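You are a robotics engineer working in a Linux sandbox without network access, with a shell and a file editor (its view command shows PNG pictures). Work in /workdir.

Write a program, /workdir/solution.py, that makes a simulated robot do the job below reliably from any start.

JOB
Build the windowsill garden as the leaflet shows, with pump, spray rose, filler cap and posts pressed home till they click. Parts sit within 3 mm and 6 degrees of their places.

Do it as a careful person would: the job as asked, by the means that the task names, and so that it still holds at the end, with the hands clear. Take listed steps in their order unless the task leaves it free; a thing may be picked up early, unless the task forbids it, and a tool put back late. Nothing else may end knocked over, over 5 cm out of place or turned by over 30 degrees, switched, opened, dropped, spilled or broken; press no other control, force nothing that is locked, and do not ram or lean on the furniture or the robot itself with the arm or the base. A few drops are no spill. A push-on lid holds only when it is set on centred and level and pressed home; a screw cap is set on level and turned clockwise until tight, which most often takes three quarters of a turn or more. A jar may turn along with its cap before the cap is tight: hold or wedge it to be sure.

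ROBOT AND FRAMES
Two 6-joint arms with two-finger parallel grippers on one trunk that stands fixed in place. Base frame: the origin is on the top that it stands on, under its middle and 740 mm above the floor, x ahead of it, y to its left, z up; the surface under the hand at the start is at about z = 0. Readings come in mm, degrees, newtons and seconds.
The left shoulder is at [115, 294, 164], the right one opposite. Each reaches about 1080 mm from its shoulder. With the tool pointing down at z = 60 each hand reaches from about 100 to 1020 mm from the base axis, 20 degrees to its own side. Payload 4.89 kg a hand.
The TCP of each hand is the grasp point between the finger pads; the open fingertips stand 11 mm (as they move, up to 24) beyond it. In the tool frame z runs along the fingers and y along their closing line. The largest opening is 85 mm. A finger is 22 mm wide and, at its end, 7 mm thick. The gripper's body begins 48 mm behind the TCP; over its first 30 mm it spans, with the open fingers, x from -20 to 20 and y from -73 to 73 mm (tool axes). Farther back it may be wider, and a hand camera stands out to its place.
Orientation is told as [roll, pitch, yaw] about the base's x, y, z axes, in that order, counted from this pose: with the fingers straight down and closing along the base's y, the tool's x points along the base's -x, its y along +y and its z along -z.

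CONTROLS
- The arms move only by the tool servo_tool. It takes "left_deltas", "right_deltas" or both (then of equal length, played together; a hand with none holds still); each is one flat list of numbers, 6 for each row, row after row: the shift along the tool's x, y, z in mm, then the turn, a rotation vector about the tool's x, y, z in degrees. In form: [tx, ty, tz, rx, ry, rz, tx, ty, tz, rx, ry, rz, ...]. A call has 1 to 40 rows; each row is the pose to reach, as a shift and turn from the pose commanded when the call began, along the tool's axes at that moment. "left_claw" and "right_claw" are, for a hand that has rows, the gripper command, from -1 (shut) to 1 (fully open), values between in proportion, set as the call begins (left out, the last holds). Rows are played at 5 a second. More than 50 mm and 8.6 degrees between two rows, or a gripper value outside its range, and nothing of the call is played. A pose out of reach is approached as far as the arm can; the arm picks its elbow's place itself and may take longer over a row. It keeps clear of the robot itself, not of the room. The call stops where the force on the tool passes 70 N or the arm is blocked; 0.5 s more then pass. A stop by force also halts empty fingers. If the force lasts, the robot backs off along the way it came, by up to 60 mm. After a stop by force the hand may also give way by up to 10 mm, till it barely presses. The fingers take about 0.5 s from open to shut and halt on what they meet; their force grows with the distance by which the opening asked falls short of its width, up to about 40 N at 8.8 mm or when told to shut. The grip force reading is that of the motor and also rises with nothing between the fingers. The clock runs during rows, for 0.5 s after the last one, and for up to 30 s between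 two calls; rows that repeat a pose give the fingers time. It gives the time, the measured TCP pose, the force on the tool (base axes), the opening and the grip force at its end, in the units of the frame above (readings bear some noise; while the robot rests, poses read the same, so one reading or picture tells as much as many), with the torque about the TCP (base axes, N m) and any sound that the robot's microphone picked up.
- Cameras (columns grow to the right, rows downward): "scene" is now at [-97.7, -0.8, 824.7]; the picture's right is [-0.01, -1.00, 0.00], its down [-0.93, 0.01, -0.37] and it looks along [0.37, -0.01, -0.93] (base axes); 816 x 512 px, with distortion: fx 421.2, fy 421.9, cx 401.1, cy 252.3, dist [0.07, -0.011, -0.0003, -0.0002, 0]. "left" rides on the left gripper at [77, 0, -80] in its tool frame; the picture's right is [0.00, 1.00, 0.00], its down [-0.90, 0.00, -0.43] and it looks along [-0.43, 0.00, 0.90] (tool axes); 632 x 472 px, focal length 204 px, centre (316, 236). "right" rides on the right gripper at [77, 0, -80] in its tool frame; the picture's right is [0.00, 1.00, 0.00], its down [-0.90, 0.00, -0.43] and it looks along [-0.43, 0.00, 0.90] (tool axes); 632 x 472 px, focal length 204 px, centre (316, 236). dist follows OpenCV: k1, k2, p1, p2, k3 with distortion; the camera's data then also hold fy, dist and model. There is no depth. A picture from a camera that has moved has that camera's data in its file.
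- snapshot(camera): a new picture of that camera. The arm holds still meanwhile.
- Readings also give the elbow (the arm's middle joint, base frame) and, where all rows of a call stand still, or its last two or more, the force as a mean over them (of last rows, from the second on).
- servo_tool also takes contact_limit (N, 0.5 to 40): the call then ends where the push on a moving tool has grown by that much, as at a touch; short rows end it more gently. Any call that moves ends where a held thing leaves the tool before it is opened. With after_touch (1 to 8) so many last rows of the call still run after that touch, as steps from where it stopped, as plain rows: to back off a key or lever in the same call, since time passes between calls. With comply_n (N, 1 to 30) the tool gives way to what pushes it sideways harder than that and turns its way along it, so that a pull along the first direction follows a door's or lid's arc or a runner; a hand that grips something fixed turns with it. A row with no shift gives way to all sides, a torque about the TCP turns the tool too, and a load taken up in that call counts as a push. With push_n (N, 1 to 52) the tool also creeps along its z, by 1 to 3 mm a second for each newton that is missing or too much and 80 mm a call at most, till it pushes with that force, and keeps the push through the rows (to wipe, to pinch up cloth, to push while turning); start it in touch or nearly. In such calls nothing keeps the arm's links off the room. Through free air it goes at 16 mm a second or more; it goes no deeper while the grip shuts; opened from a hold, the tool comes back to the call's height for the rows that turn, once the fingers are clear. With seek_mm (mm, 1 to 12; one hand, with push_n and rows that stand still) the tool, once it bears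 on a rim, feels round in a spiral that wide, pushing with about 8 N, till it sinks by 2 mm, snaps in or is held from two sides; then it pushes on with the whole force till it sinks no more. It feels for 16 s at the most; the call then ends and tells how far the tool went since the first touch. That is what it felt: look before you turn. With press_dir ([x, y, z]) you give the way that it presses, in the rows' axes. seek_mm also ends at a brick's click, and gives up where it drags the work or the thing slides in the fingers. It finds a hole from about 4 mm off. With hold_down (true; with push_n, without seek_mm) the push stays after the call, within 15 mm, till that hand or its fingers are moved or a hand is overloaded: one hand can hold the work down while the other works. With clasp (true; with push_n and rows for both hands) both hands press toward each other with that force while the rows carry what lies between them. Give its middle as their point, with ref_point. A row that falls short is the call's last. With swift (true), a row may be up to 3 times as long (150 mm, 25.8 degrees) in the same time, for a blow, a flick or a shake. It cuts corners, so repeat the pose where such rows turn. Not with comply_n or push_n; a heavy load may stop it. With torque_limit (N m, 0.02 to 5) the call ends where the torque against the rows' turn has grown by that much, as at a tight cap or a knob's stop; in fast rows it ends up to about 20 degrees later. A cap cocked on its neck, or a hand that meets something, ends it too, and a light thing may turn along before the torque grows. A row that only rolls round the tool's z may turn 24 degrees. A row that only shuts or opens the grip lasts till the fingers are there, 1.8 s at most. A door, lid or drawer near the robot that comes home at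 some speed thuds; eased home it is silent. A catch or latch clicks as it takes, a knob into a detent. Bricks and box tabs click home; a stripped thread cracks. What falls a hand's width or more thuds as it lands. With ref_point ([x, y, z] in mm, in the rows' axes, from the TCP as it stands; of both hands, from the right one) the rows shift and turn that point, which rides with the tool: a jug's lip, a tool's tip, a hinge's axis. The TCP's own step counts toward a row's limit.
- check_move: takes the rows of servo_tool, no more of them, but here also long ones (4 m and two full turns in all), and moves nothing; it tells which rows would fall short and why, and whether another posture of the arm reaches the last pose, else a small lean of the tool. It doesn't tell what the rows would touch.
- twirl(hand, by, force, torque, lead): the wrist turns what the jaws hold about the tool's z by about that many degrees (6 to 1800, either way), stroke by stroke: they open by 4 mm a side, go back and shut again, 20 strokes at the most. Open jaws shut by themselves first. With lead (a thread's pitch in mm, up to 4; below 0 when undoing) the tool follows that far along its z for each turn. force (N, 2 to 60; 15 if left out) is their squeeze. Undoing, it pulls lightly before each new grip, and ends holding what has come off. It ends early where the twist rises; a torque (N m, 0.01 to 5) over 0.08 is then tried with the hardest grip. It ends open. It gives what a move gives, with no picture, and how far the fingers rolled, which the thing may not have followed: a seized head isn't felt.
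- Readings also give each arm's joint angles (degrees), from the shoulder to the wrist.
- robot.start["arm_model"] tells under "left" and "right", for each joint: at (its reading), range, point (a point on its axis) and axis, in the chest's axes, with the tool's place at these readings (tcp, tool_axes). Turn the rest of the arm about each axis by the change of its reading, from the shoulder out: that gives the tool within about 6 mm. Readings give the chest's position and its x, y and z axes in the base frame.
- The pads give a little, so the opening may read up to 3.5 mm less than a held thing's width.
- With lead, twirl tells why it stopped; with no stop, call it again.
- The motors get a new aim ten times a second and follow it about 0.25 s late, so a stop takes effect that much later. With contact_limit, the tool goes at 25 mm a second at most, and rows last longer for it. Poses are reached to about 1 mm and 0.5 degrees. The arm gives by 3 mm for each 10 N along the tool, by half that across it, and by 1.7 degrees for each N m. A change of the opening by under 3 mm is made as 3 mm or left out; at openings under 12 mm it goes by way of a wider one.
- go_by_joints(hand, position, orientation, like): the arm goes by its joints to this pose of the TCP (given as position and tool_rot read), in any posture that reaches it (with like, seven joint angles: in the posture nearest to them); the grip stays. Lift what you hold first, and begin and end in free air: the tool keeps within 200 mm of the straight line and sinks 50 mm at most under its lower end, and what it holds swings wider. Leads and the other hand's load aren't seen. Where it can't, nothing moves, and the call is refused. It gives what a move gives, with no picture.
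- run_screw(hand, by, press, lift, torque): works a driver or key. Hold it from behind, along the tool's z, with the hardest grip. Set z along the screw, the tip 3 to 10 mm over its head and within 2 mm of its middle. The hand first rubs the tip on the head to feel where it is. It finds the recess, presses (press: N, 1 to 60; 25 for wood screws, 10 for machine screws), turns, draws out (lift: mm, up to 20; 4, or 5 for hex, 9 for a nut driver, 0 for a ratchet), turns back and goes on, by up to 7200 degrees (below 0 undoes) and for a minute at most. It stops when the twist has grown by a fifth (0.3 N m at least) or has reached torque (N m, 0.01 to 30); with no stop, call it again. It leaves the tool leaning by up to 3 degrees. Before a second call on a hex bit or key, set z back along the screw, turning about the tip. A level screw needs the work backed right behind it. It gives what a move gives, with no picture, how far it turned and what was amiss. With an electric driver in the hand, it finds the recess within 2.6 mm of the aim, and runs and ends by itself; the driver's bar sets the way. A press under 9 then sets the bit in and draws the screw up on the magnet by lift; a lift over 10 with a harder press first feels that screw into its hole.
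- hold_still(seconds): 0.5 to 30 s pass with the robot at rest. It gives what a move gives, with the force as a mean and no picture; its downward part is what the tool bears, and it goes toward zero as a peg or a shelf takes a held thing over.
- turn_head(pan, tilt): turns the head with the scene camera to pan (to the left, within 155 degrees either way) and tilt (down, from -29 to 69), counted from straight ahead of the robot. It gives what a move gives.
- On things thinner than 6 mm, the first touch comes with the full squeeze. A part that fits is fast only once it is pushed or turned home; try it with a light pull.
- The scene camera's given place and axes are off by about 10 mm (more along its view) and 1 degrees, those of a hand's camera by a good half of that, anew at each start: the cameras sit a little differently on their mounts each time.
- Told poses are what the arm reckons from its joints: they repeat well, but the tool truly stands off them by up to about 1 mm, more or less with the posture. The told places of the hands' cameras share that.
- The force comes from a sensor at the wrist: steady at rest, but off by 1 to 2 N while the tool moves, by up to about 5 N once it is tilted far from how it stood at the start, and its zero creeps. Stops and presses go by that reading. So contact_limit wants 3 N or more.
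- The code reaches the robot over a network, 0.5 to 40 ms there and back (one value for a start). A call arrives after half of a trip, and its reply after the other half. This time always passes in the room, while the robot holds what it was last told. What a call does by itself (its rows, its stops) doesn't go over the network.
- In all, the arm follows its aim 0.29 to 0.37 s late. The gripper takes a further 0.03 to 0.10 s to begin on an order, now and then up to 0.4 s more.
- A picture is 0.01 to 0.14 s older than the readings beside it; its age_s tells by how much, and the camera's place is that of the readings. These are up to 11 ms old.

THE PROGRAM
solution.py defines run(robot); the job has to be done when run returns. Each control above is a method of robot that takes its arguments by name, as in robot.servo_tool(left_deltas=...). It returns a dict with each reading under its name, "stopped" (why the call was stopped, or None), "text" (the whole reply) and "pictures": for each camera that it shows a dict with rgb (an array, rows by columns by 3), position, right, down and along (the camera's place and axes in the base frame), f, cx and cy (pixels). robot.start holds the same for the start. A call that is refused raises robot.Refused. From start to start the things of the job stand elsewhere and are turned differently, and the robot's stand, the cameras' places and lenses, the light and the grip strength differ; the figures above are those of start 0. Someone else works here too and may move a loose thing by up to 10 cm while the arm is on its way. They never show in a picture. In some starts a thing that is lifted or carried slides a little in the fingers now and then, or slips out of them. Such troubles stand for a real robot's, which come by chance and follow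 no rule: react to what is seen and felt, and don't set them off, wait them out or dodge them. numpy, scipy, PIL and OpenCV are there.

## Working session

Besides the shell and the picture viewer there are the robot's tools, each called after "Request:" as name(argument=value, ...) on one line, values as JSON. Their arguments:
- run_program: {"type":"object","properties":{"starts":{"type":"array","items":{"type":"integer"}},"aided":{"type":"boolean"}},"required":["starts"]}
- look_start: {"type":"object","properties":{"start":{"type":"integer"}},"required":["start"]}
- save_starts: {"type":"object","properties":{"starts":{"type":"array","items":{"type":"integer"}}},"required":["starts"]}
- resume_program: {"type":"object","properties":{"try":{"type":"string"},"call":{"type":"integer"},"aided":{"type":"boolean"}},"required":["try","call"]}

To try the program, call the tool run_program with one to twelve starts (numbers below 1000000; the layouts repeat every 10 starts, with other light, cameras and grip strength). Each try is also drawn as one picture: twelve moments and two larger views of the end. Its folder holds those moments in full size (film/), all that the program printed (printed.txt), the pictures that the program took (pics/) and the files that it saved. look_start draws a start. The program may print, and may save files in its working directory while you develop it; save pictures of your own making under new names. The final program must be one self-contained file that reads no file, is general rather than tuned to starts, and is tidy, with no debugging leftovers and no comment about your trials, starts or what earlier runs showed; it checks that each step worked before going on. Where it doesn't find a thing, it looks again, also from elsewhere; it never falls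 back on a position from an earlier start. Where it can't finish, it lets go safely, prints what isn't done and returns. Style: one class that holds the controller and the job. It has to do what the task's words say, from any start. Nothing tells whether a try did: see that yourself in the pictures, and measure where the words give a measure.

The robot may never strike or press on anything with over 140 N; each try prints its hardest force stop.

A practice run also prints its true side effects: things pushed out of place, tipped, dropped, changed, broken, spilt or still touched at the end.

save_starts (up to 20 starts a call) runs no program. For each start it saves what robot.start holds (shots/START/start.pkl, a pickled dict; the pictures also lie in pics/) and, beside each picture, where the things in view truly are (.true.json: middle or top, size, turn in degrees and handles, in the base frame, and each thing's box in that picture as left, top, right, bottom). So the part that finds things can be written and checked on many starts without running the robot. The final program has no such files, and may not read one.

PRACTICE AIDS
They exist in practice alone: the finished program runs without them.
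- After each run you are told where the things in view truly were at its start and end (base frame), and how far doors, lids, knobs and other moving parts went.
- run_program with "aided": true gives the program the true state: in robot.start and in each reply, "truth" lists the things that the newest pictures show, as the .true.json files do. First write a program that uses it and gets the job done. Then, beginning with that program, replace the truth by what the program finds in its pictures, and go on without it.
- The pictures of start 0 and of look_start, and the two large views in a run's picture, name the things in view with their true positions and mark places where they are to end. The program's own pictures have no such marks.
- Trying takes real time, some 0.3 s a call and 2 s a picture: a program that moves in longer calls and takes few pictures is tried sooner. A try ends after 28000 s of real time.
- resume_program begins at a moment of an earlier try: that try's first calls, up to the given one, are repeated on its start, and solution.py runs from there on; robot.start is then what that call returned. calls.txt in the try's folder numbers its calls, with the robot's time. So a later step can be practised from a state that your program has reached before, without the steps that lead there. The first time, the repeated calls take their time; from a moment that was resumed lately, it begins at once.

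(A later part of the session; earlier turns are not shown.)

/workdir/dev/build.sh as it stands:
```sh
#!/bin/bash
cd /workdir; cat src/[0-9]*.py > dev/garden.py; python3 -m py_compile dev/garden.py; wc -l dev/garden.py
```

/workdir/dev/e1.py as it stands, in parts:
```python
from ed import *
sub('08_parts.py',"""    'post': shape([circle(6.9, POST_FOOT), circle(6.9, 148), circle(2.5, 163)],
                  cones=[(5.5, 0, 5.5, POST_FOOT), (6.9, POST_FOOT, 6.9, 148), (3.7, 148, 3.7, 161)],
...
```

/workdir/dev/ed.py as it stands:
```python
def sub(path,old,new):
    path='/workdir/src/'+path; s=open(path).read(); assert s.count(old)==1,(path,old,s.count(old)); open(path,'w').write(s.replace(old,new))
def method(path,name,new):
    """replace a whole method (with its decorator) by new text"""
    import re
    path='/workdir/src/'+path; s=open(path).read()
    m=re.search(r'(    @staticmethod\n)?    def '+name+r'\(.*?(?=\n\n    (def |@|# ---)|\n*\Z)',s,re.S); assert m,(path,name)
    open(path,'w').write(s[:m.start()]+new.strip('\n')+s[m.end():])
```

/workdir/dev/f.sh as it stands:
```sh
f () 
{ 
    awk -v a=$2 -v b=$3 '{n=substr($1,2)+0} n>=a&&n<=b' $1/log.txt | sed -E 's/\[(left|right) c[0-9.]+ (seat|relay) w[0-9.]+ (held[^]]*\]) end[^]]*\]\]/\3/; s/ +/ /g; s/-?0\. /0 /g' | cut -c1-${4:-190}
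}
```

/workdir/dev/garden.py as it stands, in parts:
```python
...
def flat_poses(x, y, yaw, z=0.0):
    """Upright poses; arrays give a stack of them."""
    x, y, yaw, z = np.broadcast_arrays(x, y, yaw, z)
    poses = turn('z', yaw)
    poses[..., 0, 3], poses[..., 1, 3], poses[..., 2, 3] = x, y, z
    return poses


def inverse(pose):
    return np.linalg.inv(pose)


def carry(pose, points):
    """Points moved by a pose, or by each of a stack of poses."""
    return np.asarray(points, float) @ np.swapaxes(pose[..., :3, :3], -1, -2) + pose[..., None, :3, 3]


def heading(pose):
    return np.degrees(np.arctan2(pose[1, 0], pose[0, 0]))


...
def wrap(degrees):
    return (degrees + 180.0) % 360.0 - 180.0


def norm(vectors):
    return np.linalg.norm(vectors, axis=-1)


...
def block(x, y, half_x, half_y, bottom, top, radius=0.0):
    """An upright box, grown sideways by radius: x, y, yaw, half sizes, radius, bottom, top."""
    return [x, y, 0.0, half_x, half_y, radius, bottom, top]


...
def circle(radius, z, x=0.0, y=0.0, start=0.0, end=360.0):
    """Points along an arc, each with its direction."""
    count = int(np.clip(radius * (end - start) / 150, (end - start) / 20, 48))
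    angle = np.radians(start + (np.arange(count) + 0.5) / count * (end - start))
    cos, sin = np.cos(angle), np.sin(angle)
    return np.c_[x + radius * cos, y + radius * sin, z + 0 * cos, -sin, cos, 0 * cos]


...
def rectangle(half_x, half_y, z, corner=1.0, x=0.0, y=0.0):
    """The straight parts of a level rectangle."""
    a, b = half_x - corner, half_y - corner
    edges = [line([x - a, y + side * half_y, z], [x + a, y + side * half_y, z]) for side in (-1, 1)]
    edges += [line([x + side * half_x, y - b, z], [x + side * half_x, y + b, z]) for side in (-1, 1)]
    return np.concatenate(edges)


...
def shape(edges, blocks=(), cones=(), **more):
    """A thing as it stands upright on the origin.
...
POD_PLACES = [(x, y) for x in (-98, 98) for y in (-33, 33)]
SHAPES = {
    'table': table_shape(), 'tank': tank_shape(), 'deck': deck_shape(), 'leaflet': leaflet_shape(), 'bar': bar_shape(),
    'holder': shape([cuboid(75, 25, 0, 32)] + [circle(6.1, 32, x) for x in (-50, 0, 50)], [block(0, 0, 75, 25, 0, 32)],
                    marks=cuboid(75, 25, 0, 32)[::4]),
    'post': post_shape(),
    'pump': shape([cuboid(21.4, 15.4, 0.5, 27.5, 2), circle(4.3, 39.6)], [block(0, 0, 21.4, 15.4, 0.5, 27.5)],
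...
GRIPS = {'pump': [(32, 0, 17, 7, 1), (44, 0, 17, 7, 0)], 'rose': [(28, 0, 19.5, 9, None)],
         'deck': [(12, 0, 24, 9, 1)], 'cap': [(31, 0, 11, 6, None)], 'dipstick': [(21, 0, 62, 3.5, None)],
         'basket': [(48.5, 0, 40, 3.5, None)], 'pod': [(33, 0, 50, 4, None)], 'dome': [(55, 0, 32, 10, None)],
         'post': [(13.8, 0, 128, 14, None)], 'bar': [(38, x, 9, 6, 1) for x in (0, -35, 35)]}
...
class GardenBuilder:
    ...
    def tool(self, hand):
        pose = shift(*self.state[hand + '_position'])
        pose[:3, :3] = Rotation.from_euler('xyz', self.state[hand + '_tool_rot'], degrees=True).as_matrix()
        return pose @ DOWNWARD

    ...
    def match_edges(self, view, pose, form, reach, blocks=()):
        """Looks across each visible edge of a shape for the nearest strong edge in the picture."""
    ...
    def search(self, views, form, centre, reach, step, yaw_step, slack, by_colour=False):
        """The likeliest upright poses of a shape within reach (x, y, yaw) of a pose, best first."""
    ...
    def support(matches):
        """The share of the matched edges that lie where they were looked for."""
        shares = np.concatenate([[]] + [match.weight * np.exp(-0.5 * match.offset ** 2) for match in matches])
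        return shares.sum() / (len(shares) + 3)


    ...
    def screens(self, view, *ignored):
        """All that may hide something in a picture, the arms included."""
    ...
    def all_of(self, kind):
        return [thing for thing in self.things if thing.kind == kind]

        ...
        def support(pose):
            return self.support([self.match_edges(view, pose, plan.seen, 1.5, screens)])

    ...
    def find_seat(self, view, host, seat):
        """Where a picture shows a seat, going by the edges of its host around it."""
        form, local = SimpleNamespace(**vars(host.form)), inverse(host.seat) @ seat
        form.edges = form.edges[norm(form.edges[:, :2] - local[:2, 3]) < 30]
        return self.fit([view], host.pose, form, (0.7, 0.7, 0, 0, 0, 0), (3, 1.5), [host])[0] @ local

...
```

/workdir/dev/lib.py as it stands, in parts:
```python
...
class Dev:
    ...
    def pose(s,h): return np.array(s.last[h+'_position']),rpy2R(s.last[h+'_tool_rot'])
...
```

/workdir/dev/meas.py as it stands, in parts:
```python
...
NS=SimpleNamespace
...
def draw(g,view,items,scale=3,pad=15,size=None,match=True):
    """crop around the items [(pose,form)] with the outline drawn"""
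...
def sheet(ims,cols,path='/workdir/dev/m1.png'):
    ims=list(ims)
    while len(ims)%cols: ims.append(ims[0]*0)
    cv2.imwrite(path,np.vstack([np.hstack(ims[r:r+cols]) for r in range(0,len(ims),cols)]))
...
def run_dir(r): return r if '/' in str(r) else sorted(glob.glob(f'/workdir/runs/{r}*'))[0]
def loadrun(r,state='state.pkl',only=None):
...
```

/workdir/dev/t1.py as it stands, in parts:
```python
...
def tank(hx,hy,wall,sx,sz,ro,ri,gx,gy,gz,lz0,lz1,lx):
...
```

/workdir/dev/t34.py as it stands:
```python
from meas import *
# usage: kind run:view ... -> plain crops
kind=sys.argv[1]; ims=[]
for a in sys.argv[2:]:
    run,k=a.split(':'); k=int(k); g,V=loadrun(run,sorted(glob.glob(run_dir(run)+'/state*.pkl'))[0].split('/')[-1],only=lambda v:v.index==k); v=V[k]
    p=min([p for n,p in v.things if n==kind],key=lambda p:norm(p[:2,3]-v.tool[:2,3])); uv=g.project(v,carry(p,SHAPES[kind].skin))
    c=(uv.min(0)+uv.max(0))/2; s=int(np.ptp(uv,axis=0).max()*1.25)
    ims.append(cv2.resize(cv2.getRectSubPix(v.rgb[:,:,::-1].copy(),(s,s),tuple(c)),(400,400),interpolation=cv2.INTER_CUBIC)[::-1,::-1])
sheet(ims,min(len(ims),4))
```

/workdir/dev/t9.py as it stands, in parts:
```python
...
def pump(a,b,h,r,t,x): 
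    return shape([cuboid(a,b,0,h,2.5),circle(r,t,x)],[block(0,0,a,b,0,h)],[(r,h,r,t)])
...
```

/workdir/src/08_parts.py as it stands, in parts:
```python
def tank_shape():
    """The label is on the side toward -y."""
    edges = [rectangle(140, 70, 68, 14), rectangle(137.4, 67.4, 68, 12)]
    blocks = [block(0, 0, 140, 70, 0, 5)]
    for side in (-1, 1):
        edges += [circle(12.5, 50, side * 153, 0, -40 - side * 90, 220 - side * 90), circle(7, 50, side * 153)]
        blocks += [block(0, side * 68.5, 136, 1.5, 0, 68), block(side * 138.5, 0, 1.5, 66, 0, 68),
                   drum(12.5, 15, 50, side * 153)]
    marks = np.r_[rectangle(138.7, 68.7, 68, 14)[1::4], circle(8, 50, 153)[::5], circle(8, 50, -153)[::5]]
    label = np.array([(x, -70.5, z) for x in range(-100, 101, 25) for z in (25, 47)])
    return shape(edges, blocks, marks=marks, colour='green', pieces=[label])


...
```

```bash
cd /workdir/runs; for k in basket pod dome; do for r in 020_start31 020_start34 020_start38; do echo -n "$k $r: "; grep -B1 "note_grip <$k" $r/log.txt | grep -o "moved \[[^]]*\]" | sed 's/moved//; s/  */ /g; s/ -\?0\. *\]/]/' | tr '\n' ' '; echo; done; done; . ../dev/f.sh; grep -n "STEP 9" 020_start34/log.txt; awk '/STEP 9 /,/STEP 10 /' 020_start34/log.txt | sed -E 's/ +/ /g' | cut -c1-170
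```

```text
basket 020_start31:  [ 0.07 -0.03]  [-0.51 0.21]  [-0.33 0.03]  [0.48 0.35]  [-0.06 0.39] 
basket 020_start34:  [-0.13 0.33]  [-0.18 0.55]  [0.21 0.08]  [0.14 0.69] 
basket 020_start38:  [0.1 0.01]  [ 0.26 -0.03]  [-0.49 0.05]  [-0.75 0.28]  [-0.27 0.2]  [-0.24 -0.17] 
pod 020_start31:  [-0.15 0.35]  [0.01 0.03]  [0.85 0.47]  [1.36 0.]  [-0.16 0.14]  [1.81 0.01]  [0.42 0.23] 
pod 020_start34:  [ 0.39 -0.22]  [0.57 0.09]  [ 0.22 -0.02]  [0.07 0.25] 
pod 020_start38:  [-0.16 -0.11]  [-0.2 0.02]  [-0.04 0.53]  [ 0.04 -0.17] 
dome 020_start31:  [-0.8 0.27]  [ 0.21 -0.11]  [ 0.1 -0.24]  [ 0.26 -0.06] 
dome 020_start34:  [0.36 0.29]  [0.52 0.27]  [-0.29 -0.14]  [0.53 0.14] 
dome 020_start38:  [-0.23 0.03]  [ 0.07 -0.18]  [ 0.84 -0.24]  [ 0.01 -0.02]  [0.63 0.04] 
486:[467 t841] STEP 9 pod basket (-98, -33, 42.0)
[467 t841] STEP 9 pod basket (-98, -33, 42.0)
[469 t848] play l 3 47.0 {} err [-0.08 -0.17 0.96] F [ 0.57 -0.55 0.32] gap 46.8 0.1 
[471 t849] fit pod (v101) moved [0.39 0.01 0. ] [0. 0. 0.] sup 0.76
[471 t849] confirm <pod [424.6 397.2 0. ]> (v101) -> True
[471 t849] fit pod (v101) moved [-0.8 -0.39 0. ] [0. 0. 0.] sup 0.82
[471 t849] confirm <pod [558.8 432.7 0. ]> (v101) -> True
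[473 t854] play l 18 None {'contact_limit': 4} err [ 0.31 0.01 -0.14] F [-0.21 -0.12 0.45] gap 46.8 0.1 
[475 t855] fit pod (v101 v102) moved [0.08 0.06 0. ] [0. 0. 0.] sup 0.78
[475 t855] confirm <pod [558.9 432.7 0. ]> (v101 v102) -> True
[477 t858] play l 3 30.0 {} err [-0.57 0.06 -0.14] F [ 0.37 -0.47 0.5 ] gap 32.9 17.5 
[479 t859] fit pod (v103) moved [ 0.39 -0.22 0. ] [ 0. 0. -0.] sup 0.58
[479 t859] note_grip <pod [558.6 432.5 -0.1]> [left c4.5 seat w33 held[ 0.4 -0.2 -69.4 0. 0. -0. ] end[348. 185. 42.]] v103 -> None
[481 t863] take <pod [558.6 432.5 -0.1]> [left c4.5 seat w33 held[ 0.4 -0.2 -69.4 0. 0. -0. ] end[348. 185. 42.]] -> True
[482 t866] carry_to <pod [558.6 432.5 -0.1]> [left c4.5 seat w33 held[ 0.4 -0.2 -69.4 0. 0. -0. ] end[348. 185. 42.]] -> True
[484 t867] check_grip v104 [0.82 0.82]
[484 t867] fit deck (v104) moved [-0.39 0.56 0.31] [0. 0. 0.] sup 0.76
[484 t867] register v104 -> True
[484 t867] fit (v104) moved [ 0.2 -0.38 0. ] [0. 0. 0.] sup 0.82
[484 t867] find_seat v104 <basket [347.7 185. 39. ]> [-98. -33. 42. 0. 0. 120.] -> [347.94 184.6 42.04 0. 0. -12.01]
[485 t869] play l 3 None {'contact_limit': 5} err [ 0.2 -0.2 0.32] F [-0.3 0.3 -0.71] gap 32.9 17.7 
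[487 t870] check_grip v105 [0.76 0.76]
[487 t870] fit deck (v105) moved [0.03 0.26 0.53] [ 0. 0. -0.02] sup 0.79
[487 t870] register v105 -> True
[487 t870] fit (v105) moved [ 0.24 -0.43 0. ] [ 0. 0. -0.] sup 0.81
[487 t870] find_seat v105 <basket [347.8 185.2 39.3]> [-98. -33. 42. 0. 0. 120.] -> [348.03 184.8 42.25 0. 0. -12.03]
[488 t872] play l 5 None {'contact_limit': 5} err [-0.4 -0.51 -0.59] F [-1.14 0. 0.66] gap 32.9 17.1 
[490 t872] check_grip v106 [0.7 0.7]
[490 t872] fit deck (v106) moved [ 0.74 0.38 -0.84] [ 0. 0. -0.01] sup 0.73
[490 t872] register v106 -> True
[492 t879] play l 28 None {'contact_limit': 4} err [0.75 0.52 5.17] F [ 0.59 -0.49 0.81] gap 32.9 17.3 : the force on the tool changed by as much as 
[493 t881] play l 3 None {} err [ 0.09 -0.17 2.44] F [-0.91 -0.19 6.31] gap 32.9 17.6 
[493 t881] lower left [348.45 185.48 110.33 18.87 179.01 -0. ] 43 -> 1.17
[495 t883] play l 3 41.0 {} err [ 0.09 -0.17 0.5 ] F [ 0.61 -0.42 0.54] gap 40.9 0.1 
[499 t887] fit deck (v107) moved [-0.69 -0.65 0.42] [0. 0. 0.] sup 0.86
[499 t887] register v107 -> True
[499 t887] fit pod (v107) moved [ 1.33 1.63 -0.29] [0. 0. 0.] sup 0.92
[499 t887] verify left <pod [349.4 186.2 41.9]> 1.17 -> True
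[499 t887] insert <pod [349.4 186.2 41.9]> [left c4.5 seat w33 held[ 0.4 -0.2 -69.4 0. 0. -0. ] end[349. 185. 41.]] <basket [347.9 185. 39.1]> [-98. -33. 42. 0. 0. 120.] 
[499 t887] install pod basket (-98 -33 42.00) -> True
[499 t887] TRUTH cress pod [-99.48 -32.77 73.58] [42.0, 106.0] tilt 0 yaw 127.03
[499 t887] STEP 10 pod basket (-98, 33, 42.0)
```

```bash
cd /workdir/dev; export OMP_NUM_THREADS=1; cat > t43.py <<'EOF'
from meas import *
import re
rows=[]
for r in sys.argv[1:]:
    g,V=loadrun(r,'state0.pkl',only=lambda v:False); txt=open(run_dir(r)+'/replies.txt').read()
    for u0,u1,a,v,w in zip(V,V[1:],V[2:],V[3:],V[4:]):
        if v.tag!='verify' or not(a.tag==u0.tag==u1.tag=='insert') or V[u0.index-1].tag!='take': continue
        pads=g.pads(a); R=pads[:2,:2]; D=[dict(x.things)['deck'] for x in(u1,a,v,w)]
        kind,p=min([(k,p) for k,p in w.things if k in('basket','pod','dome') and abs(GRIPS[k][0][0]-a.opening)<3.2],key=lambda kp:norm(kp[1][:2,3]-pads[:2,3]),default=(None,None))
        if kind is None or norm(p[:2,3]-pads[:2,3])>15: continue
        near=lambda x:min([q for k,q in x.things if k==kind],key=lambda q:norm(q[:2,3]-pads[:2,3]))
        t=min([t for t in v.truth if kind in t['name']],key=lambda t:norm(t['centre'][:2]-p[:2,3])); d=[t for t in v.truth if 'deck' in t['name']][0]
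        true_deck=flat_poses(*d['centre'][:2],heading(D[-1])); seats=carry(true_deck,[(x,y,0) for x,y in POD_PLACES])[:,:2]
        e=(t['centre'][:2]-seats); k=norm(e).argmin(); e=e[k]
        S=[carry(x,[(*POD_PLACES[k],0)])[0,:2] for x in D]
        rep=txt.split(f'# {v.call-4} ')[1]; pos=eval(re.search(a.hand+r'_position: (\[.*?\])',rep).group(1)); rot=eval(re.search(a.hand+r'_tool_rot: (\[.*?\])',rep).group(1))
        g.state={a.hand+'_position':pos,a.hand+'_tool_rot':rot}; rel=carry(g.tool(a.hand)@inverse(u1.tool)@near(a),[SHAPES[kind].middle])[0,:2]
        aim=near(v)[:2,3]
        rows.append((kind,r[-2:],a.hand,np.array([e@R,(aim-S[2])@R,(rel-aim)@R]+[(rel-s)@R for s in S]+[(p[:2,3]-S[3])@R])))
np.set_printoptions(precision=2,suppress=True,linewidth=200)
for kind in('basket','pod','dome'):
    X=np.array([x[3] for x in rows if x[0]==kind]); print(kind,len(X))
    for k,n in enumerate(['true','aim-seat','track']): print(' ',n,X[:,k].mean(0),X[:,k].std(0))
    for k,n in zip(range(3,8),['reg0','reg1','reg2','regV','seen']): print('  true -',n,(X[:,0]-X[:,k]).mean(0),(X[:,0]-X[:,k]).std(0),'  seen -',(X[:,7]-X[:,k]).mean(0),(X[:,7]-X[:,k]).std(0))
EOF
python3 t43.py 020_start31 020_start34 020_start38 021_start42 021_start43 021_start45 021_start47
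```

```text
basket 22
  true [-0.03  0.25] [0.78 0.51]
  aim-seat [0.03 0.03] [0.11 0.12]
  track [0.09 0.14] [0.43 0.26]
  true - reg0 [-0.08  0.09] [0.69 0.47]   seen - [0.28 0.06] [0.56 0.26]
  true - reg1 [-0.1   0.13] [0.65 0.47]   seen - [0.26 0.09] [0.5  0.18]
  true - reg2 [-0.15  0.08] [0.64 0.53]   seen - [0.2  0.04] [0.53 0.29]
  true - regV [-0.1   0.05] [0.63 0.48]   seen - [0.26 0.02] [0.46 0.19]
  true - seen [-0.36  0.03] [0.44 0.46]   seen - [0. 0.] [0. 0.]
pod 20
  true [0.3  0.59] [1.02 0.78]
  aim-seat [0.46 0.22] [0.69 0.41]
  track [0.2 0.1] [0.37 0.39]
  true - reg0 [-0.39  0.21] [0.88 0.49]   seen - [0.1  0.06] [0.37 0.3 ]
  true - reg1 [-0.35  0.17] [0.86 0.51]   seen - [0.14 0.03] [0.36 0.32]
  true - reg2 [-0.37  0.27] [0.91 0.69]   seen - [0.12 0.12] [0.39 0.43]
  true - regV [-0.28  0.2 ] [0.81 0.48]   seen - [0.21 0.06] [0.3  0.32]
  true - seen [-0.49  0.15] [0.66 0.42]   seen - [0. 0.] [0. 0.]
dome 14
  true [0.15 0.4 ] [0.96 0.89]
  aim-seat [0.23 0.16] [0.72 0.5 ]
  track [ 0.19 -0.03] [0.28 0.4 ]
  true - reg0 [-0.24  0.22] [1.01 0.62]   seen - [-0.43  0.38] [0.84 0.48]
  true - reg1 [-0.31  0.17] [1.02 0.55]   seen - [-0.5   0.32] [0.86 0.4 ]
  true - reg2 [-0.26  0.27] [0.97 0.58]   seen - [-0.45  0.43] [0.79 0.49]
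  true - regV [-0.19  0.26] [0.87 0.65]   seen - [-0.38  0.41] [0.75 0.46]
  true - seen [ 0.19 -0.16] [0.64 0.52]   seen - [0. 0.] [0. 0.]
```

```bash
cd /workdir; export OMP_NUM_THREADS=1; python3 dev/brief.py 021_start45 021_start43 | grep "cap:" | cut -c1-900; cd runs; grep "confirm <cap\|found cap" 021_start45/log.txt 021_start43/log.txt| sed -E 's/ +/ /g' | cut -c1-110
```

```text
[283 t612] 3 cap: take(R 4.1s) !thud <let fall at [-130.   27.  136.]> carry_to=RAISED lose(cap) recover... <found cap [552. 185.   9.] tilt180> hunt(cap) seek take(R 7.4r) 0.06 take(L 38.9r) 0.10 take(L 19.7r) 0.86 take(L 3.8s) 8.41 8.26 8.50 8.35 8.47 8.22 8.53 8.22 8.26 8.38 8.41 8.09 8.10 8.30 8.15 8.33 insert=False -2.3 put_back... seek_garden take(L 4.6s) 11.2 11.5 11.6 11.3 11.7 11.3 11.1 11.1 11.4 11.4 11.4 11.2 11.1 11.1 11.3 11.1 insert=False 0.68 put_back... seek_garden take(R 5.3s) 11.2 11.0 11.0 10.8 11.4 11.1 11.1 11.1 10.9 10.9 10.8 11.2 11.0 11.2 10.7 10.8 insert=False 0.08 put_back... seek_garden take(R 6.3s) 10.7 10.9 10.7 11.1 10.9 10.9 10.9 10.6 11.0 10.7 10.9 10.8 10.8 9.93 10.1 10.0 insert=False -0.8 put_back... seek_garden take(L 6.8s) 10.3 10.3 10.3 10.3 10.5 10.2 10.5 10.1 10.2 10.4 10.0 10.3 10.5 10.4 10.3 10.4 insert=False -0.3 put_back... seek_garden <FAILED>
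[279 t610] 3 cap: take(R 4.2s) !thud <let fall at [-161.   -7.  134.]> carry_to=RAISED lose(cap) recover... <found cap [ 766. -114.    9.] tilt0> hunt(cap) seek take(R 4.2s) 0.65 SNAP press28(18)
021_start45/log.txt:[287 t618] confirm <cap [567.5 197.2 0. ]> (v65) -> True
021_start45/log.txt:[291 t624] confirm <cap [567.8 197.2 0. ]> (v65 v66) 0.52 -> True
021_start45/log.txt:[311 t658] NOTE found cap [552. 185. 9.] tilt180
021_start45/log.txt:[315 t675] confirm <cap [552.4 185. 17.5]> (v71) -> True
021_start45/log.txt:[340 t723] confirm <cap [553.1 184.9 17.5]> (v75) -> True
021_start45/log.txt:[344 t730] confirm <cap [552.9 185. 17.5]> (v75 v76) 0.52 -> True
021_start45/log.txt:[364 t771] confirm <cap [549.1 592.5 15.4]> (v79) -> True
021_start45/log.txt:[368 t778] confirm <cap [549.3 592. 15.4]> (v79 v80) 0.52 -> True
021_start45/log.txt:[388 t814] confirm <cap [526. -82.6 0. ]> (v83) -> True
021_start45/log.txt:[392 t820] confirm <cap [526.3 -82.8 0. ]> (v83 v84) 0.52 -> True
021_start45/log.txt:[525 t998] confirm <cap [524.1 -83.6 0. ]> (v108) -> True
021_start45/log.txt:[529 t1004] confirm <cap [524.5 -84.1 0. ]> (v108 v109) 0.49 -> True
021_start45/log.txt:[663 t1181] confirm <cap [523.5 -83.1 0. ]> (v133) -> True
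021_start45/log.txt:[667 t1187] confirm <cap [523.5 -82.9 0. ]> (v133 v134) 0.46 -> True
021_start45/log.txt:[801 t1365] confirm <cap [522.8 -82.9 0. ]> (v158) -> True
021_start45/log.txt:[805 t1372] confirm <cap [522.8 -82.2 0. ]> (v158 v159) 0.43 -> True
021_start45/log.txt:[941 t1558] confirm <cap [521.9 -82.3 0. ]> (v183) -> True
021_start45/log.txt:[945 t1565] confirm <cap [522.3 -82.2 0. ]> (v183 v184) 0.40 -> True
021_start43/log.txt:[193 t457] confirm <cap [ 765.1 -113.7 0. ]> (v45) -> True
021_start43/log.txt:[220 t506] confirm <cap [ 765.3 -114. 0. ]> (v51) -> True
021_start43/log.txt:[283 t615] confirm <cap [ 765.7 -113.7 0. ]> (v63) -> True
021_start43/log.txt:[287 t622] confirm <cap [ 765.7 -113.6 0. ]> (v63 v64) 0.52 -> True
021_start43/log.txt:[305 t652] NOTE found cap [ 766. -114. 9.] tilt0
021_start43/log.txt:[310 t666] confirm <cap [ 766.4 -113.6 0. ]> (v69) -> True
021_start43/log.txt:[314 t673] confirm <cap [ 766.3 -113.7 0. ]> (v69 v70) 0.52 -> True
```

```bash
cd /workdir/dev; export OMP_NUM_THREADS=1; sed -i 's/(400,400),interp/(280,280),interp/' t34.py; python3 t34.py cap 021_start45:65 021_start45:66 021_start45:75 021_start45:76 021_start45:79 021_start45:80 021_start45:83 021_start45:84 021_start43:69 021_start43:70 020_start34:62 020_start31:50
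```

```text
(no output)
```

View /workdir/dev/m1.png

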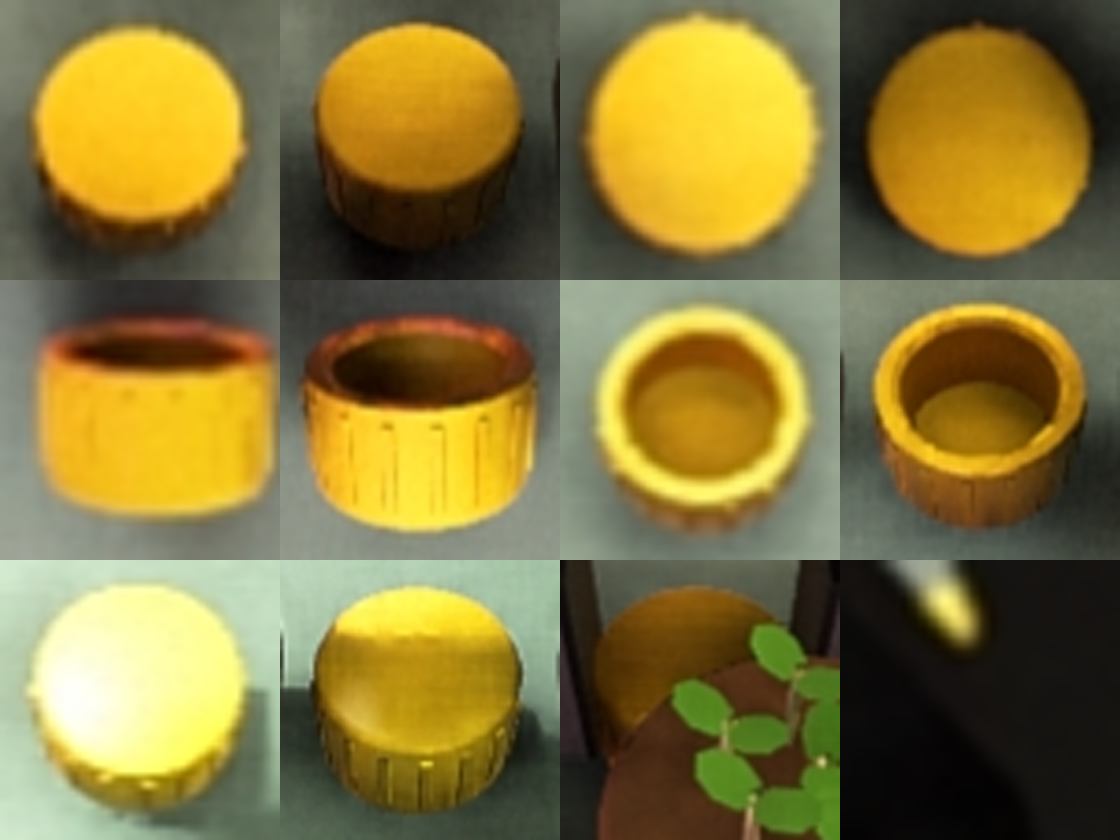

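```bash
cd /workdir/dev; export OMP_NUM_THREADS=1; cat > t44.py <<'EOF'
from meas import *
g,V=loadrun('021_start42','state0.pkl',only=lambda v:False)
for v,w in zip(V[40:80],V[41:]):
    T=dict(w.things); t=[t for t in v.truth if 'pump' in t['name']]
    if t and 'pump' in T and (v.index<50 or v.index>64):
        t=t[0]; I=inverse(T['tank']); print(v.index,v.call,v.tag,'true',carry(I,[t['centre']])[0].round(1),round(wrap(t['yaw']-heading(T['tank'])),1),t['tilt'],'believed',carry(I@T['pump'],[[0,0,20]])[0].round(1),round(heading(I@T['pump']),1),T['tank'][:3,3].round(1),round(heading(T['tank']),1),round(np.degrees(np.arccos(-v.tool[2,2]))))
EOF
python3 t44.py; . ./f.sh; cd ../runs; f 021_start42 183 205 200 | grep "play\|lower"
```

```text
42 168 look_at true [-289.1 -308.    20. ] -92.4 0 believed [-289.1 -308.2   20. ] -92.2 [303.3  57.1   0. ] -141.6 20
43 172 take true [-289.1 -308.    20. ] -92.4 0 believed [-289.  -309.5   20. ] -92.8 [303.3  57.1   0. ] -141.6 0
44 176 take true [-289.1 -308.    20. ] -92.4 0 believed [-289. -309.   20.] -92.7 [303.3  57.1   0. ] -141.6 0
45 180 take true [-288.4 -308.6   20. ] -93.4 0 believed [-288.7 -308.8   20.1] -92.8 [303.3  57.1   0. ] -141.6 0
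46 185 insert true [  1.7  -1.3 106.4] 179.6 0 believed [  1.2  -1.6 106.9] 179.6 [303.2  57.1  -0.4] -141.6 0
47 188 insert true [ 3.3 -0.2 57.6] 179.6 0 believed [ 2.7 -0.1 57.4] -179.9 [305.7  58.9  -0.6] -141.6 0
48 191 insert true [ 1.1  0.3 38.5] 179.6 0 believed [ 0.4  0.3 38.8] -179.9 [305.6  58.9  -0.5] -141.6 0
49 197 insert true [ 1.1  0.6 38.5] 179.6 0 believed [ 0.1  0.6 39. ] -179.9 [305.5  59.1  -0.5] -141.6 0
66 303 look_at true [-286.9 -307.7   20. ] -92.4 0 believed [-286.6 -308.6   20. ] -92.7 [305.1  59.6   0. ] -141.6 20
67 307 look_at true [-270.1 -306.5   20. ] -92.1 0 believed [-269.8 -307.4   20. ] -92.4 [315.2  71.1   0. ] -141.9 20
68 311 take true [-270.1 -306.5   20. ] -92.1 0 believed [-270.1 -306.6   20. ] -92.0 [315.2  71.1   0. ] -141.9 0
69 315 take true [-270.1 -306.5   20. ] -92.1 0 believed [-270.2 -306.1   20. ] -92.0 [315.2  71.1   0. ] -141.9 0
70 319 take true [-270.1 -306.5   20. ] -92.1 0 believed [-270.8 -306.1   20.1] -91.9 [315.2  71.1   0. ] -141.9 0
71 324 insert true [ -0.4  -0.9 105.5] -179.9 1 believed [  0.   -0.1 105. ] -179.8 [315.2  71.1  -0.5] -142.1 0
72 327 insert true [-0.8 -0.9 53.6] -179.9 1 believed [-0.3  0.1 53.2] 179.6 [314.9  70.8  -0.6] -142.1 0
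73 330 insert true [-0.  -1.5 39.4] -179.9 2 believed [ 0.  0. 26.] 180.0 [314.9  70.8  -0.4] -142.1 0
74 346 push_on true [ 0.7 -0.5 27.4] 180.0 0 believed [ 0.  0. 26.] 180.0 [315.9  71.1  -0.4] -142.0 0
[183 t524] play l 17 None {} err [-2.11 0.39 0.47] F [ 0.77 -0.03 -1.97] gap 31.9 39.6 
[186 t528] play l 11 None {'contact_limit': 5} err [0.28 0.2 0.18] F [-0.45 -0.63 1.04] gap 31.9 39.2 
[189 t531] play l 5 None {'contact_limit': 5} err [-0.23 -0.41 -0.26] F [-0.01 0.31 -1.17] gap 31.9 39.9 
[193 t535] play l 15 None {'contact_limit': 4} err [-0.09 0.34 10.71] F [-0.1 -0.93 1.26] gap 31.9 39.5 the force on the tool changed by as much as w 
[194 t536] play l 3 None {} err [-0.12 -0.24 2.48] F [-1.6 0.27 6.76] gap 31.9 39.6 
[194 t536] lower left [305.49 58.36 38.99 -59.51 169.88 0 ] 6 -> 6.61
[199 t542] play l 15 None {'contact_limit': 4} err [ 0.4 0.07 10.54] F [ 0.28 -0.33 1.51] gap 31.9 39.1 the force on the tool changed by as much as w 
[200 t543] play l 3 None {} err [ 0.04 -0.05 2.55] F [-1.42 0.87 6.91] gap 31.9 39.4 
[200 t543] lower left [306.2 59.23 39.06 -59.56 169.86 0 ] 6 -> 6.44
[205 t548] play l 15 None {'contact_limit': 4} err [-0.08 -0.23 10.52] F [ 0.37 -0.52 1.47] gap 31.9 39.3 the force on the tool changed by as much as w 
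```

```bash
cd /workdir/dev; export OMP_NUM_THREADS=1; grep "fit tank" ../runs/021_start42/log.txt | sed -E 's/ +/ /g' | cut -c1-100 | awk 'NR<6||NR>17' | head -24; cat > t45.py <<'EOF'
from meas import *
g,V=loadrun('021_start42','state0.pkl',only=lambda v:v.index<50)
A=g.tank.pose; B=flat_poses(315.2,71.1,-141.9); print(A[:3,3])
print(*[(v.index,v.call,[int(100*g.support([g.match_edges(v,p,g.tank.form,1.5,g.screens(v,g.tank))])) for p in(A,B)]) for v in V[:50]])
EOF
python3 t45.py
```

```text
[185 t525] fit tank (v46) moved [-0.19 -0.02 -0.41] [0. 0. 0.01] sup 0.84
[188 t529] fit tank (v47) moved [ 2.45 1.77 -0.57] [0. 0. 0.06] sup 0.72
[191 t532] fit tank (v48) moved [-0.04 0.05 -0.55] [ 0. 0. -0.] sup 0.76
[197 t539] fit tank (v49) moved [-0.18 0.16 -0.47] [0. 0. 0.03] sup 0.72
[203 t545] fit tank (v50) moved [ 0.21 -0.05 -0.45] [ 0. 0. -0.11] sup 0.75
[281 t635] fit tank (v63) moved [-0.17 0.14 0. ] [0. 0. 0.04] sup 0.67
[307 t687] fit tank (v65 v66 v67) moved [3.57 1.12 0. ] [ 0. 0. -0.31] sup 0.84
[307 t687] fit tank (v65 v66 v67) moved [-1.32 5.18 0. ] [ 0. 0. -0.53] sup 0.45
[307 t687] fit tank (v65 v66 v67) moved [-1.32 1.97 0. ] [0. 0. 0.11] sup 0.41
[307 t687] fit tank (v65 v66 v67) moved [-0.88 -2.51 0. ] [0. 0. 1.75] sup 0.51
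[307 t687] fit tank (v65 v66 v67) moved [4.28 1.47 0. ] [ 0. 0. -1.09] sup 0.44
[307 t687] fit tank (v65 v66 v67) moved [0.12 0.64 0. ] [0. 0. 0.18] sup 0.33
[324 t715] fit tank (v71) moved [ 0.08 0.03 -0.48] [ 0. 0. -0.11] sup 0.87
[327 t719] fit tank (v72) moved [-0.27 -0.22 -0.55] [ 0. 0. -0.06] sup 0.72
[330 t722] fit tank (v73) moved [ 0.01 -0.02 -0.42] [0. 0. 0.] sup 0.77
[346 t743] fit tank (v74) moved [ 0.84 0.21 -0.39] [0. 0. 0.13] sup 0.84
[460 t959] fit tank (v93) moved [-0.75 0.31 -0.52] [ 0. 0. -0.07] sup 0.86
[303.34919412  57.07204703   0.        ]
(0, 8, [89, 44]) (1, 11, [89, 31]) (2, 14, [85, 48]) (3, 17, [86, 47]) (4, 21, [68, 21]) (5, 24, [73, 24]) (6, 27, [65, 34]) (7, 30, [61, 41]) (8, 33, [70, 30]) (9, 36, [75, 27]) (10, 39, [71, 20]) (11, 43, [72, 36]) (12, 46, [65, 41]) (13, 50, [85, 18]) (14, 53, [76, 36]) (15, 56, [75, 32]) (16, 59, [80, 27]) (17, 62, [76, 34]) (18, 66, [62, 31]) (19, 69, [64, 42]) (20, 74, [80, 45]) (21, 77, [78, 31]) (22, 80, [83, 46]) (23, 84, [59, 41]) (24, 88, [58, 24]) (25, 93, [0, 0]) (26, 97, [0, 0]) (27, 101, [0, 0]) (28, 110, [0, 0]) (29, 113, [0, 0]) (30, 116, [47, 32]) (31, 120, [0, 0]) (32, 124, [0, 0]) (33, 128, [0, 0]) (34, 135, [0, 0]) (35, 138, [0, 0]) (36, 142, [77, 54]) (37, 146, [0, 0]) (38, 150, [0, 0]) (39, 154, [0, 0]) (40, 161, [0, 0]) (41, 164, [0, 0]) (42, 168, [13, 22]) (43, 172, [0, 0]) (44, 176, [0, 0]) (45, 180, [0, 0]) (46, 185, [80, 15]) (47, 188, [43, 8]) (48, 191, [26, 7]) (49, 197, [34, 8])
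```

```bash
cd /workdir/dev; export OMP_NUM_THREADS=1; cat t24.py; python3 t24.py 021_start42 tank,pump 185 188 281 330; . ./f.sh; cd ../runs; f 021_start42 283 300 170
```

```text
from meas import *
# usage: run calls...  -> whole pictures (rotated) with believed outlines of given kinds
run=sys.argv[1]; kinds=sys.argv[2].split(','); calls=list(map(int,sys.argv[3:]))
g,V=loadrun(run,only=lambda v:False); want=[min(V,key=lambda v:abs(v.call-c)).index for c in calls]
g,V=loadrun(run,only=lambda v:v.index in want); ims=[]
for k in want:
    v=V[k]; im=((v.rgb[:,:,::-1]/255.)**0.8*255).astype(np.uint8).copy()
    for kind,p in v.things:
        if kind in kinds:
            for a in g.project(v,carry(p,g.outline(SHAPES[kind],carry(inverse(p),[g.camera(v)[:3,3]])[0])[:,:3])): cv2.circle(im,tuple(np.clip(a*8,-1e5,1e5).astype(int)),5,(0,0,255),-1,cv2.LINE_AA,3)
    cv2.putText(im,str(v.call),(5,20),0,0.7,(0,255,255),2); ims.append(im)
sheet(ims,2)
[283 t639] play l 15 None {'contact_limit': 4} err [-0.29 0.04 9.77] F [ 0.75 -0.52 1.45] gap 31.9 39.3 the force on the tool changed by as much as w 
[284 t640] play l 3 None {} err [ 0.01 -0.18 2.64] F [-0.95 0.58 6.45] gap 31.9 39.4 
[284 t640] lower left [306.89 58.36 39.53 -59.45 169.9 0 ] 6 -> 5.77
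[285 t641] insert <pump [303.8 61.2 18.3]> held[ 0.5 0.3 -33.5 0 0 -0.2] <tank [305.1 59.6 0 ]> [ 0 0 6. 0 0 180.] -> False
[287 t648] carry_to <pump [303.8 61.2 18.3]> held[ 0.5 0.3 -33.5 0 0 -0.2] -> True
[289 t649] fit basket (v64) moved [0.38 0.26 0 ] [0 0 0.] sup 0.73
[289 t649] confirm <basket [264.6 351.4 0 ]> (v64) -> True
[289 t649] check_grip v64 [0.84 0.84]
[291 t657] play l 34 None {'contact_limit': 4} err [-0.33 0.64 3.97] F [-0.34 0.95 1.1 ] gap 31.9 39.8 : the force on the tool changed by as much as 
[292 t658] play l 3 None {} err [0.15 0.14 2.43] F [-1.14 -0.95 7.2 ] gap 31.9 39.2 
[292 t658] lower left [338.83 478.56 33.53 160.26 -81.95 0 ] 8 -> -0.13
[294 t661] play l 3 40.0 {} err [0.15 0.24 0.5 ] F [-0.95 0.59 1. ] gap 40.1 0.0 
[296 t664] set_down <pump [338.2 479.5 0 ]> held[ 0.5 0.3 -33.5 0 0 -0.2] True -> True
[296 t664] put_back <pump [338.2 479.5 0 ]> held[ 0.5 0.3 -33.5 0 0 -0.2] -> None
[300 t673] look_at [305.1 59.6 50 ] 380 -> v65
```

View /workdir/dev/m1.png

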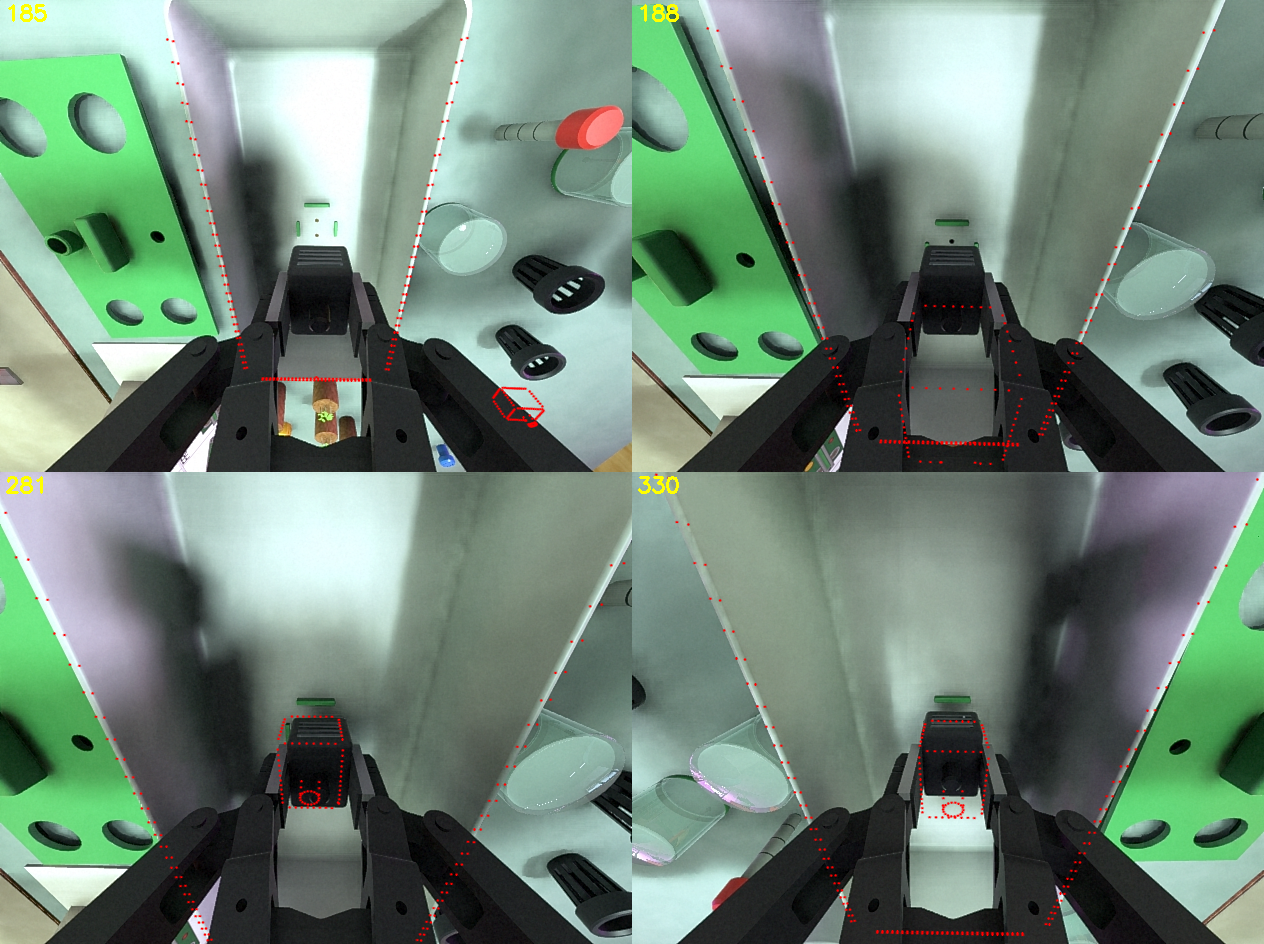

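```bash
cd /workdir/dev; export OMP_NUM_THREADS=1; cat > t46.py <<'EOF'
from meas import *
from scipy.optimize import minimize
def ribs(x,hx,lx,zx,y,hy,ly,zy):
    e=[];b=[block(0,0,140,70,0,5.5)]
    for s in(-1,1):
        e+=[rectangle(hx,lx,zx,0.3,s*x),rectangle(ly,hy,zy,0.3,0,s*y),rectangle(hx,lx,6,0.3,s*x),rectangle(ly,hy,6,0.3,0,s*y)]; b+=[block(s*x,0,hx,lx,0,zx),block(0,s*y,ly,hy,0,zy)]
    return shape(e,b)
D=[]
for r in ['020_start31','020_start34','020_start38','021_start42','021_start43','021_start47']:
    g,V=loadrun(r,'state0.pkl',only=lambda v:v.tag=='insert' and v.index<50)
    a=[v for v in V if v.tag=='insert'][0]; b=V[a.index+1]; T=dict(b.things)['tank']; D+=[(g,a,T),(g,b,T)]
f=ribs(24,1.2,9,12,19,1.2,9,9.6)
sheet([draw(g,v,[(T,f)],size=(330,300),pad=8) for g,v,T in D],4)
EOF
python3 t46.py
```

```text
(no output)
```

View /workdir/dev/m1.png

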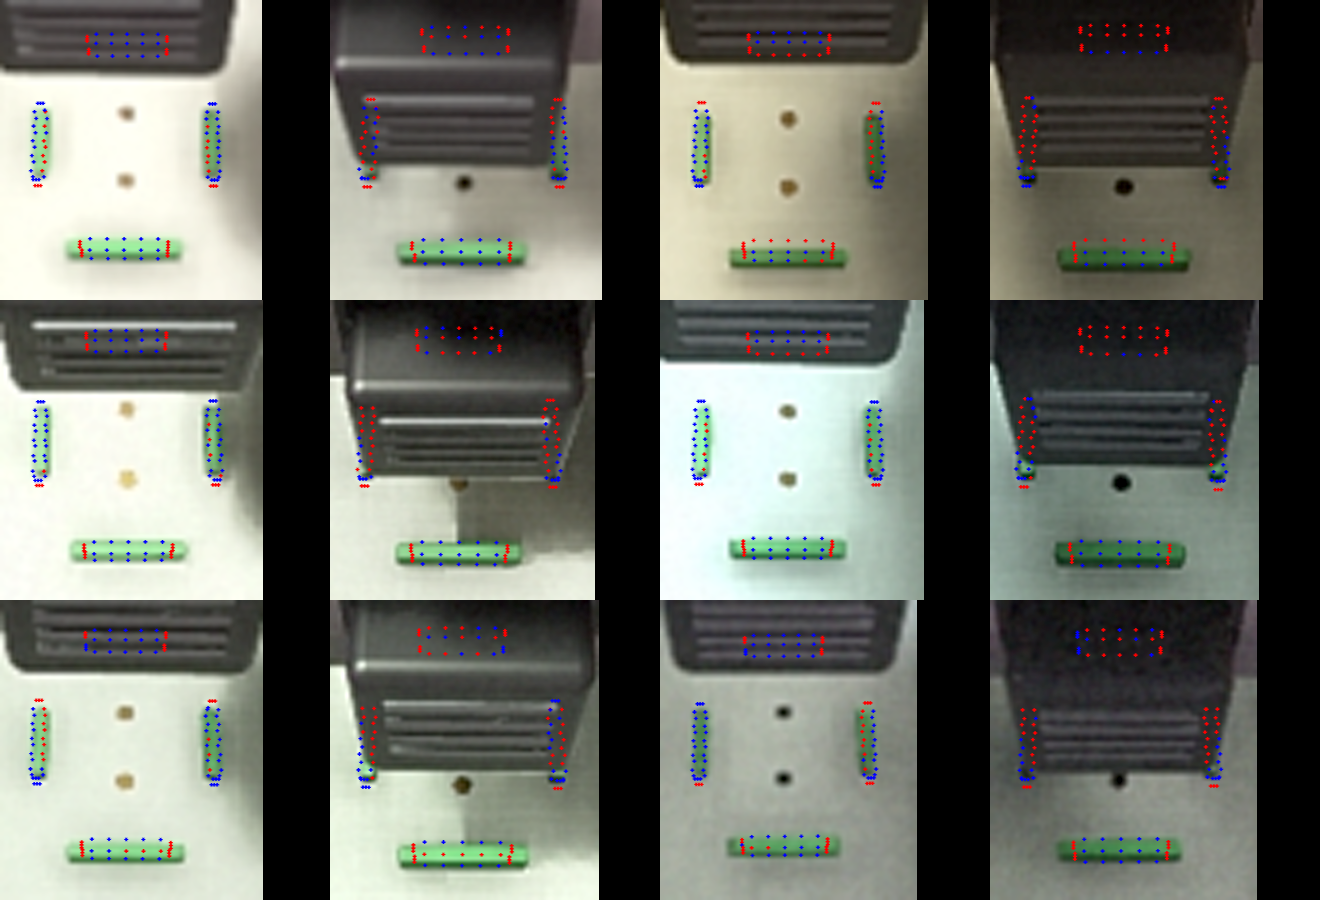

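```bash
cd /workdir/dev; export OMP_NUM_THREADS=1; cat > e2.py <<'EOF'
from ed import *
sub('08_parts.py','''circle(7, 50, side * 153)]
''','''circle(7, 50, side * 153),
                  rectangle(2, 12, 9, 0.5, x=side * 24.4), rectangle(8, 2, 9, 0.5, y=side * 18.5)]
''')
sub('08_parts.py','"""The label is on the side toward -y."""','"""The label is on the side toward -y; four ribs on the floor guide the pump."""')
EOF
python3 e2.py; ./build.sh; cat > t46.py <<'EOF'
from meas import *
for r in ['020_start31','020_start34','020_start38','021_start42','021_start43','021_start45','021_start47']:
    g,V=loadrun(r,'state0.pkl',only=lambda v:v.tag=='insert' and v.index<75)
    A=[v for u,v in zip(V,V[1:75]) if v.tag=='insert' and u.tag=='take' and abs(v.opening-32)<0.5]; out=[]
    a=A[-1]; end=[t['centre'] for v in V[a.index:] for t in v.truth if 'pump' in t['name'] and t['centre'][2]<27][0]
    for v,w in zip(V[a.index:a.index+3],V[a.index+1:]):
        g.things=[NS(kind=k,form=SHAPES[k],pose=p,seat=None) for k,p in V[a.index+1].things]; g.tank=g.things[0]; g.tank.seat=np.eye(4)
        p=g.all_of('pump')[0]; p.pose=v.tool@inverse(a.tool)@p.pose
        t=[t['centre'] for t in v.truth if 'pump' in t['name']][0]; R=g.pads(v)[:2,:2]
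        want=carry(p.pose,[[0,0,20]])[0,:2]+np.subtract(end,t)[:2]; old=g.tank.pose[:2,3]
        s=g.find_seat(v,g.tank,np.eye(4))
        out+=[((old-want)@R).round(1),((s[:2,3]-want)@R).round(1),'|']
    print(r,*out)
EOF
python3 t46.py
```

```text
1828 dev/garden.py
020_start31 [-1.  1.] [-1.2  1. ] | [-0.5  0.3] [-1.1  0.3] | [-0.5  0.7] [-0.6  0.6] |
020_start34 [0.1 0.8] [-1.3  0.9] | [0.3 1.1] [0.3 1.4] | [0.4 0.9] [0.6 1. ] |
020_start38 [0.2 0.1] [0.3 0.1] | [0.2 0.2] [0.1 0.2] | [-0.1  0.1] [-0.5  0.2] |
021_start42 [-0.   0.1] [-0.1  0.1] | [-0.1 -0. ] [-0.3 -0. ] | [ 0.1 -0.1] [-0.  -0.1] |
021_start43 [-0.6  0.4] [-1.2  0.4] | [-0.2  0.1] [-0.2 -0.1] | [-0.2  0.1] [-0.3  0.2] |
021_start45 [-1.6  0.2] [-1.2  0.2] | [-1.   0.9] [-0.9  0.7] | [-1.4  0. ] [-1.1  0.1] |
021_start47 [-0.4 -1.1] [-0.5 -0.9] | [-0.7 -1. ] [-0.7 -0.8] | [-0.9 -0.8] [-1.2 -0.5] |
```

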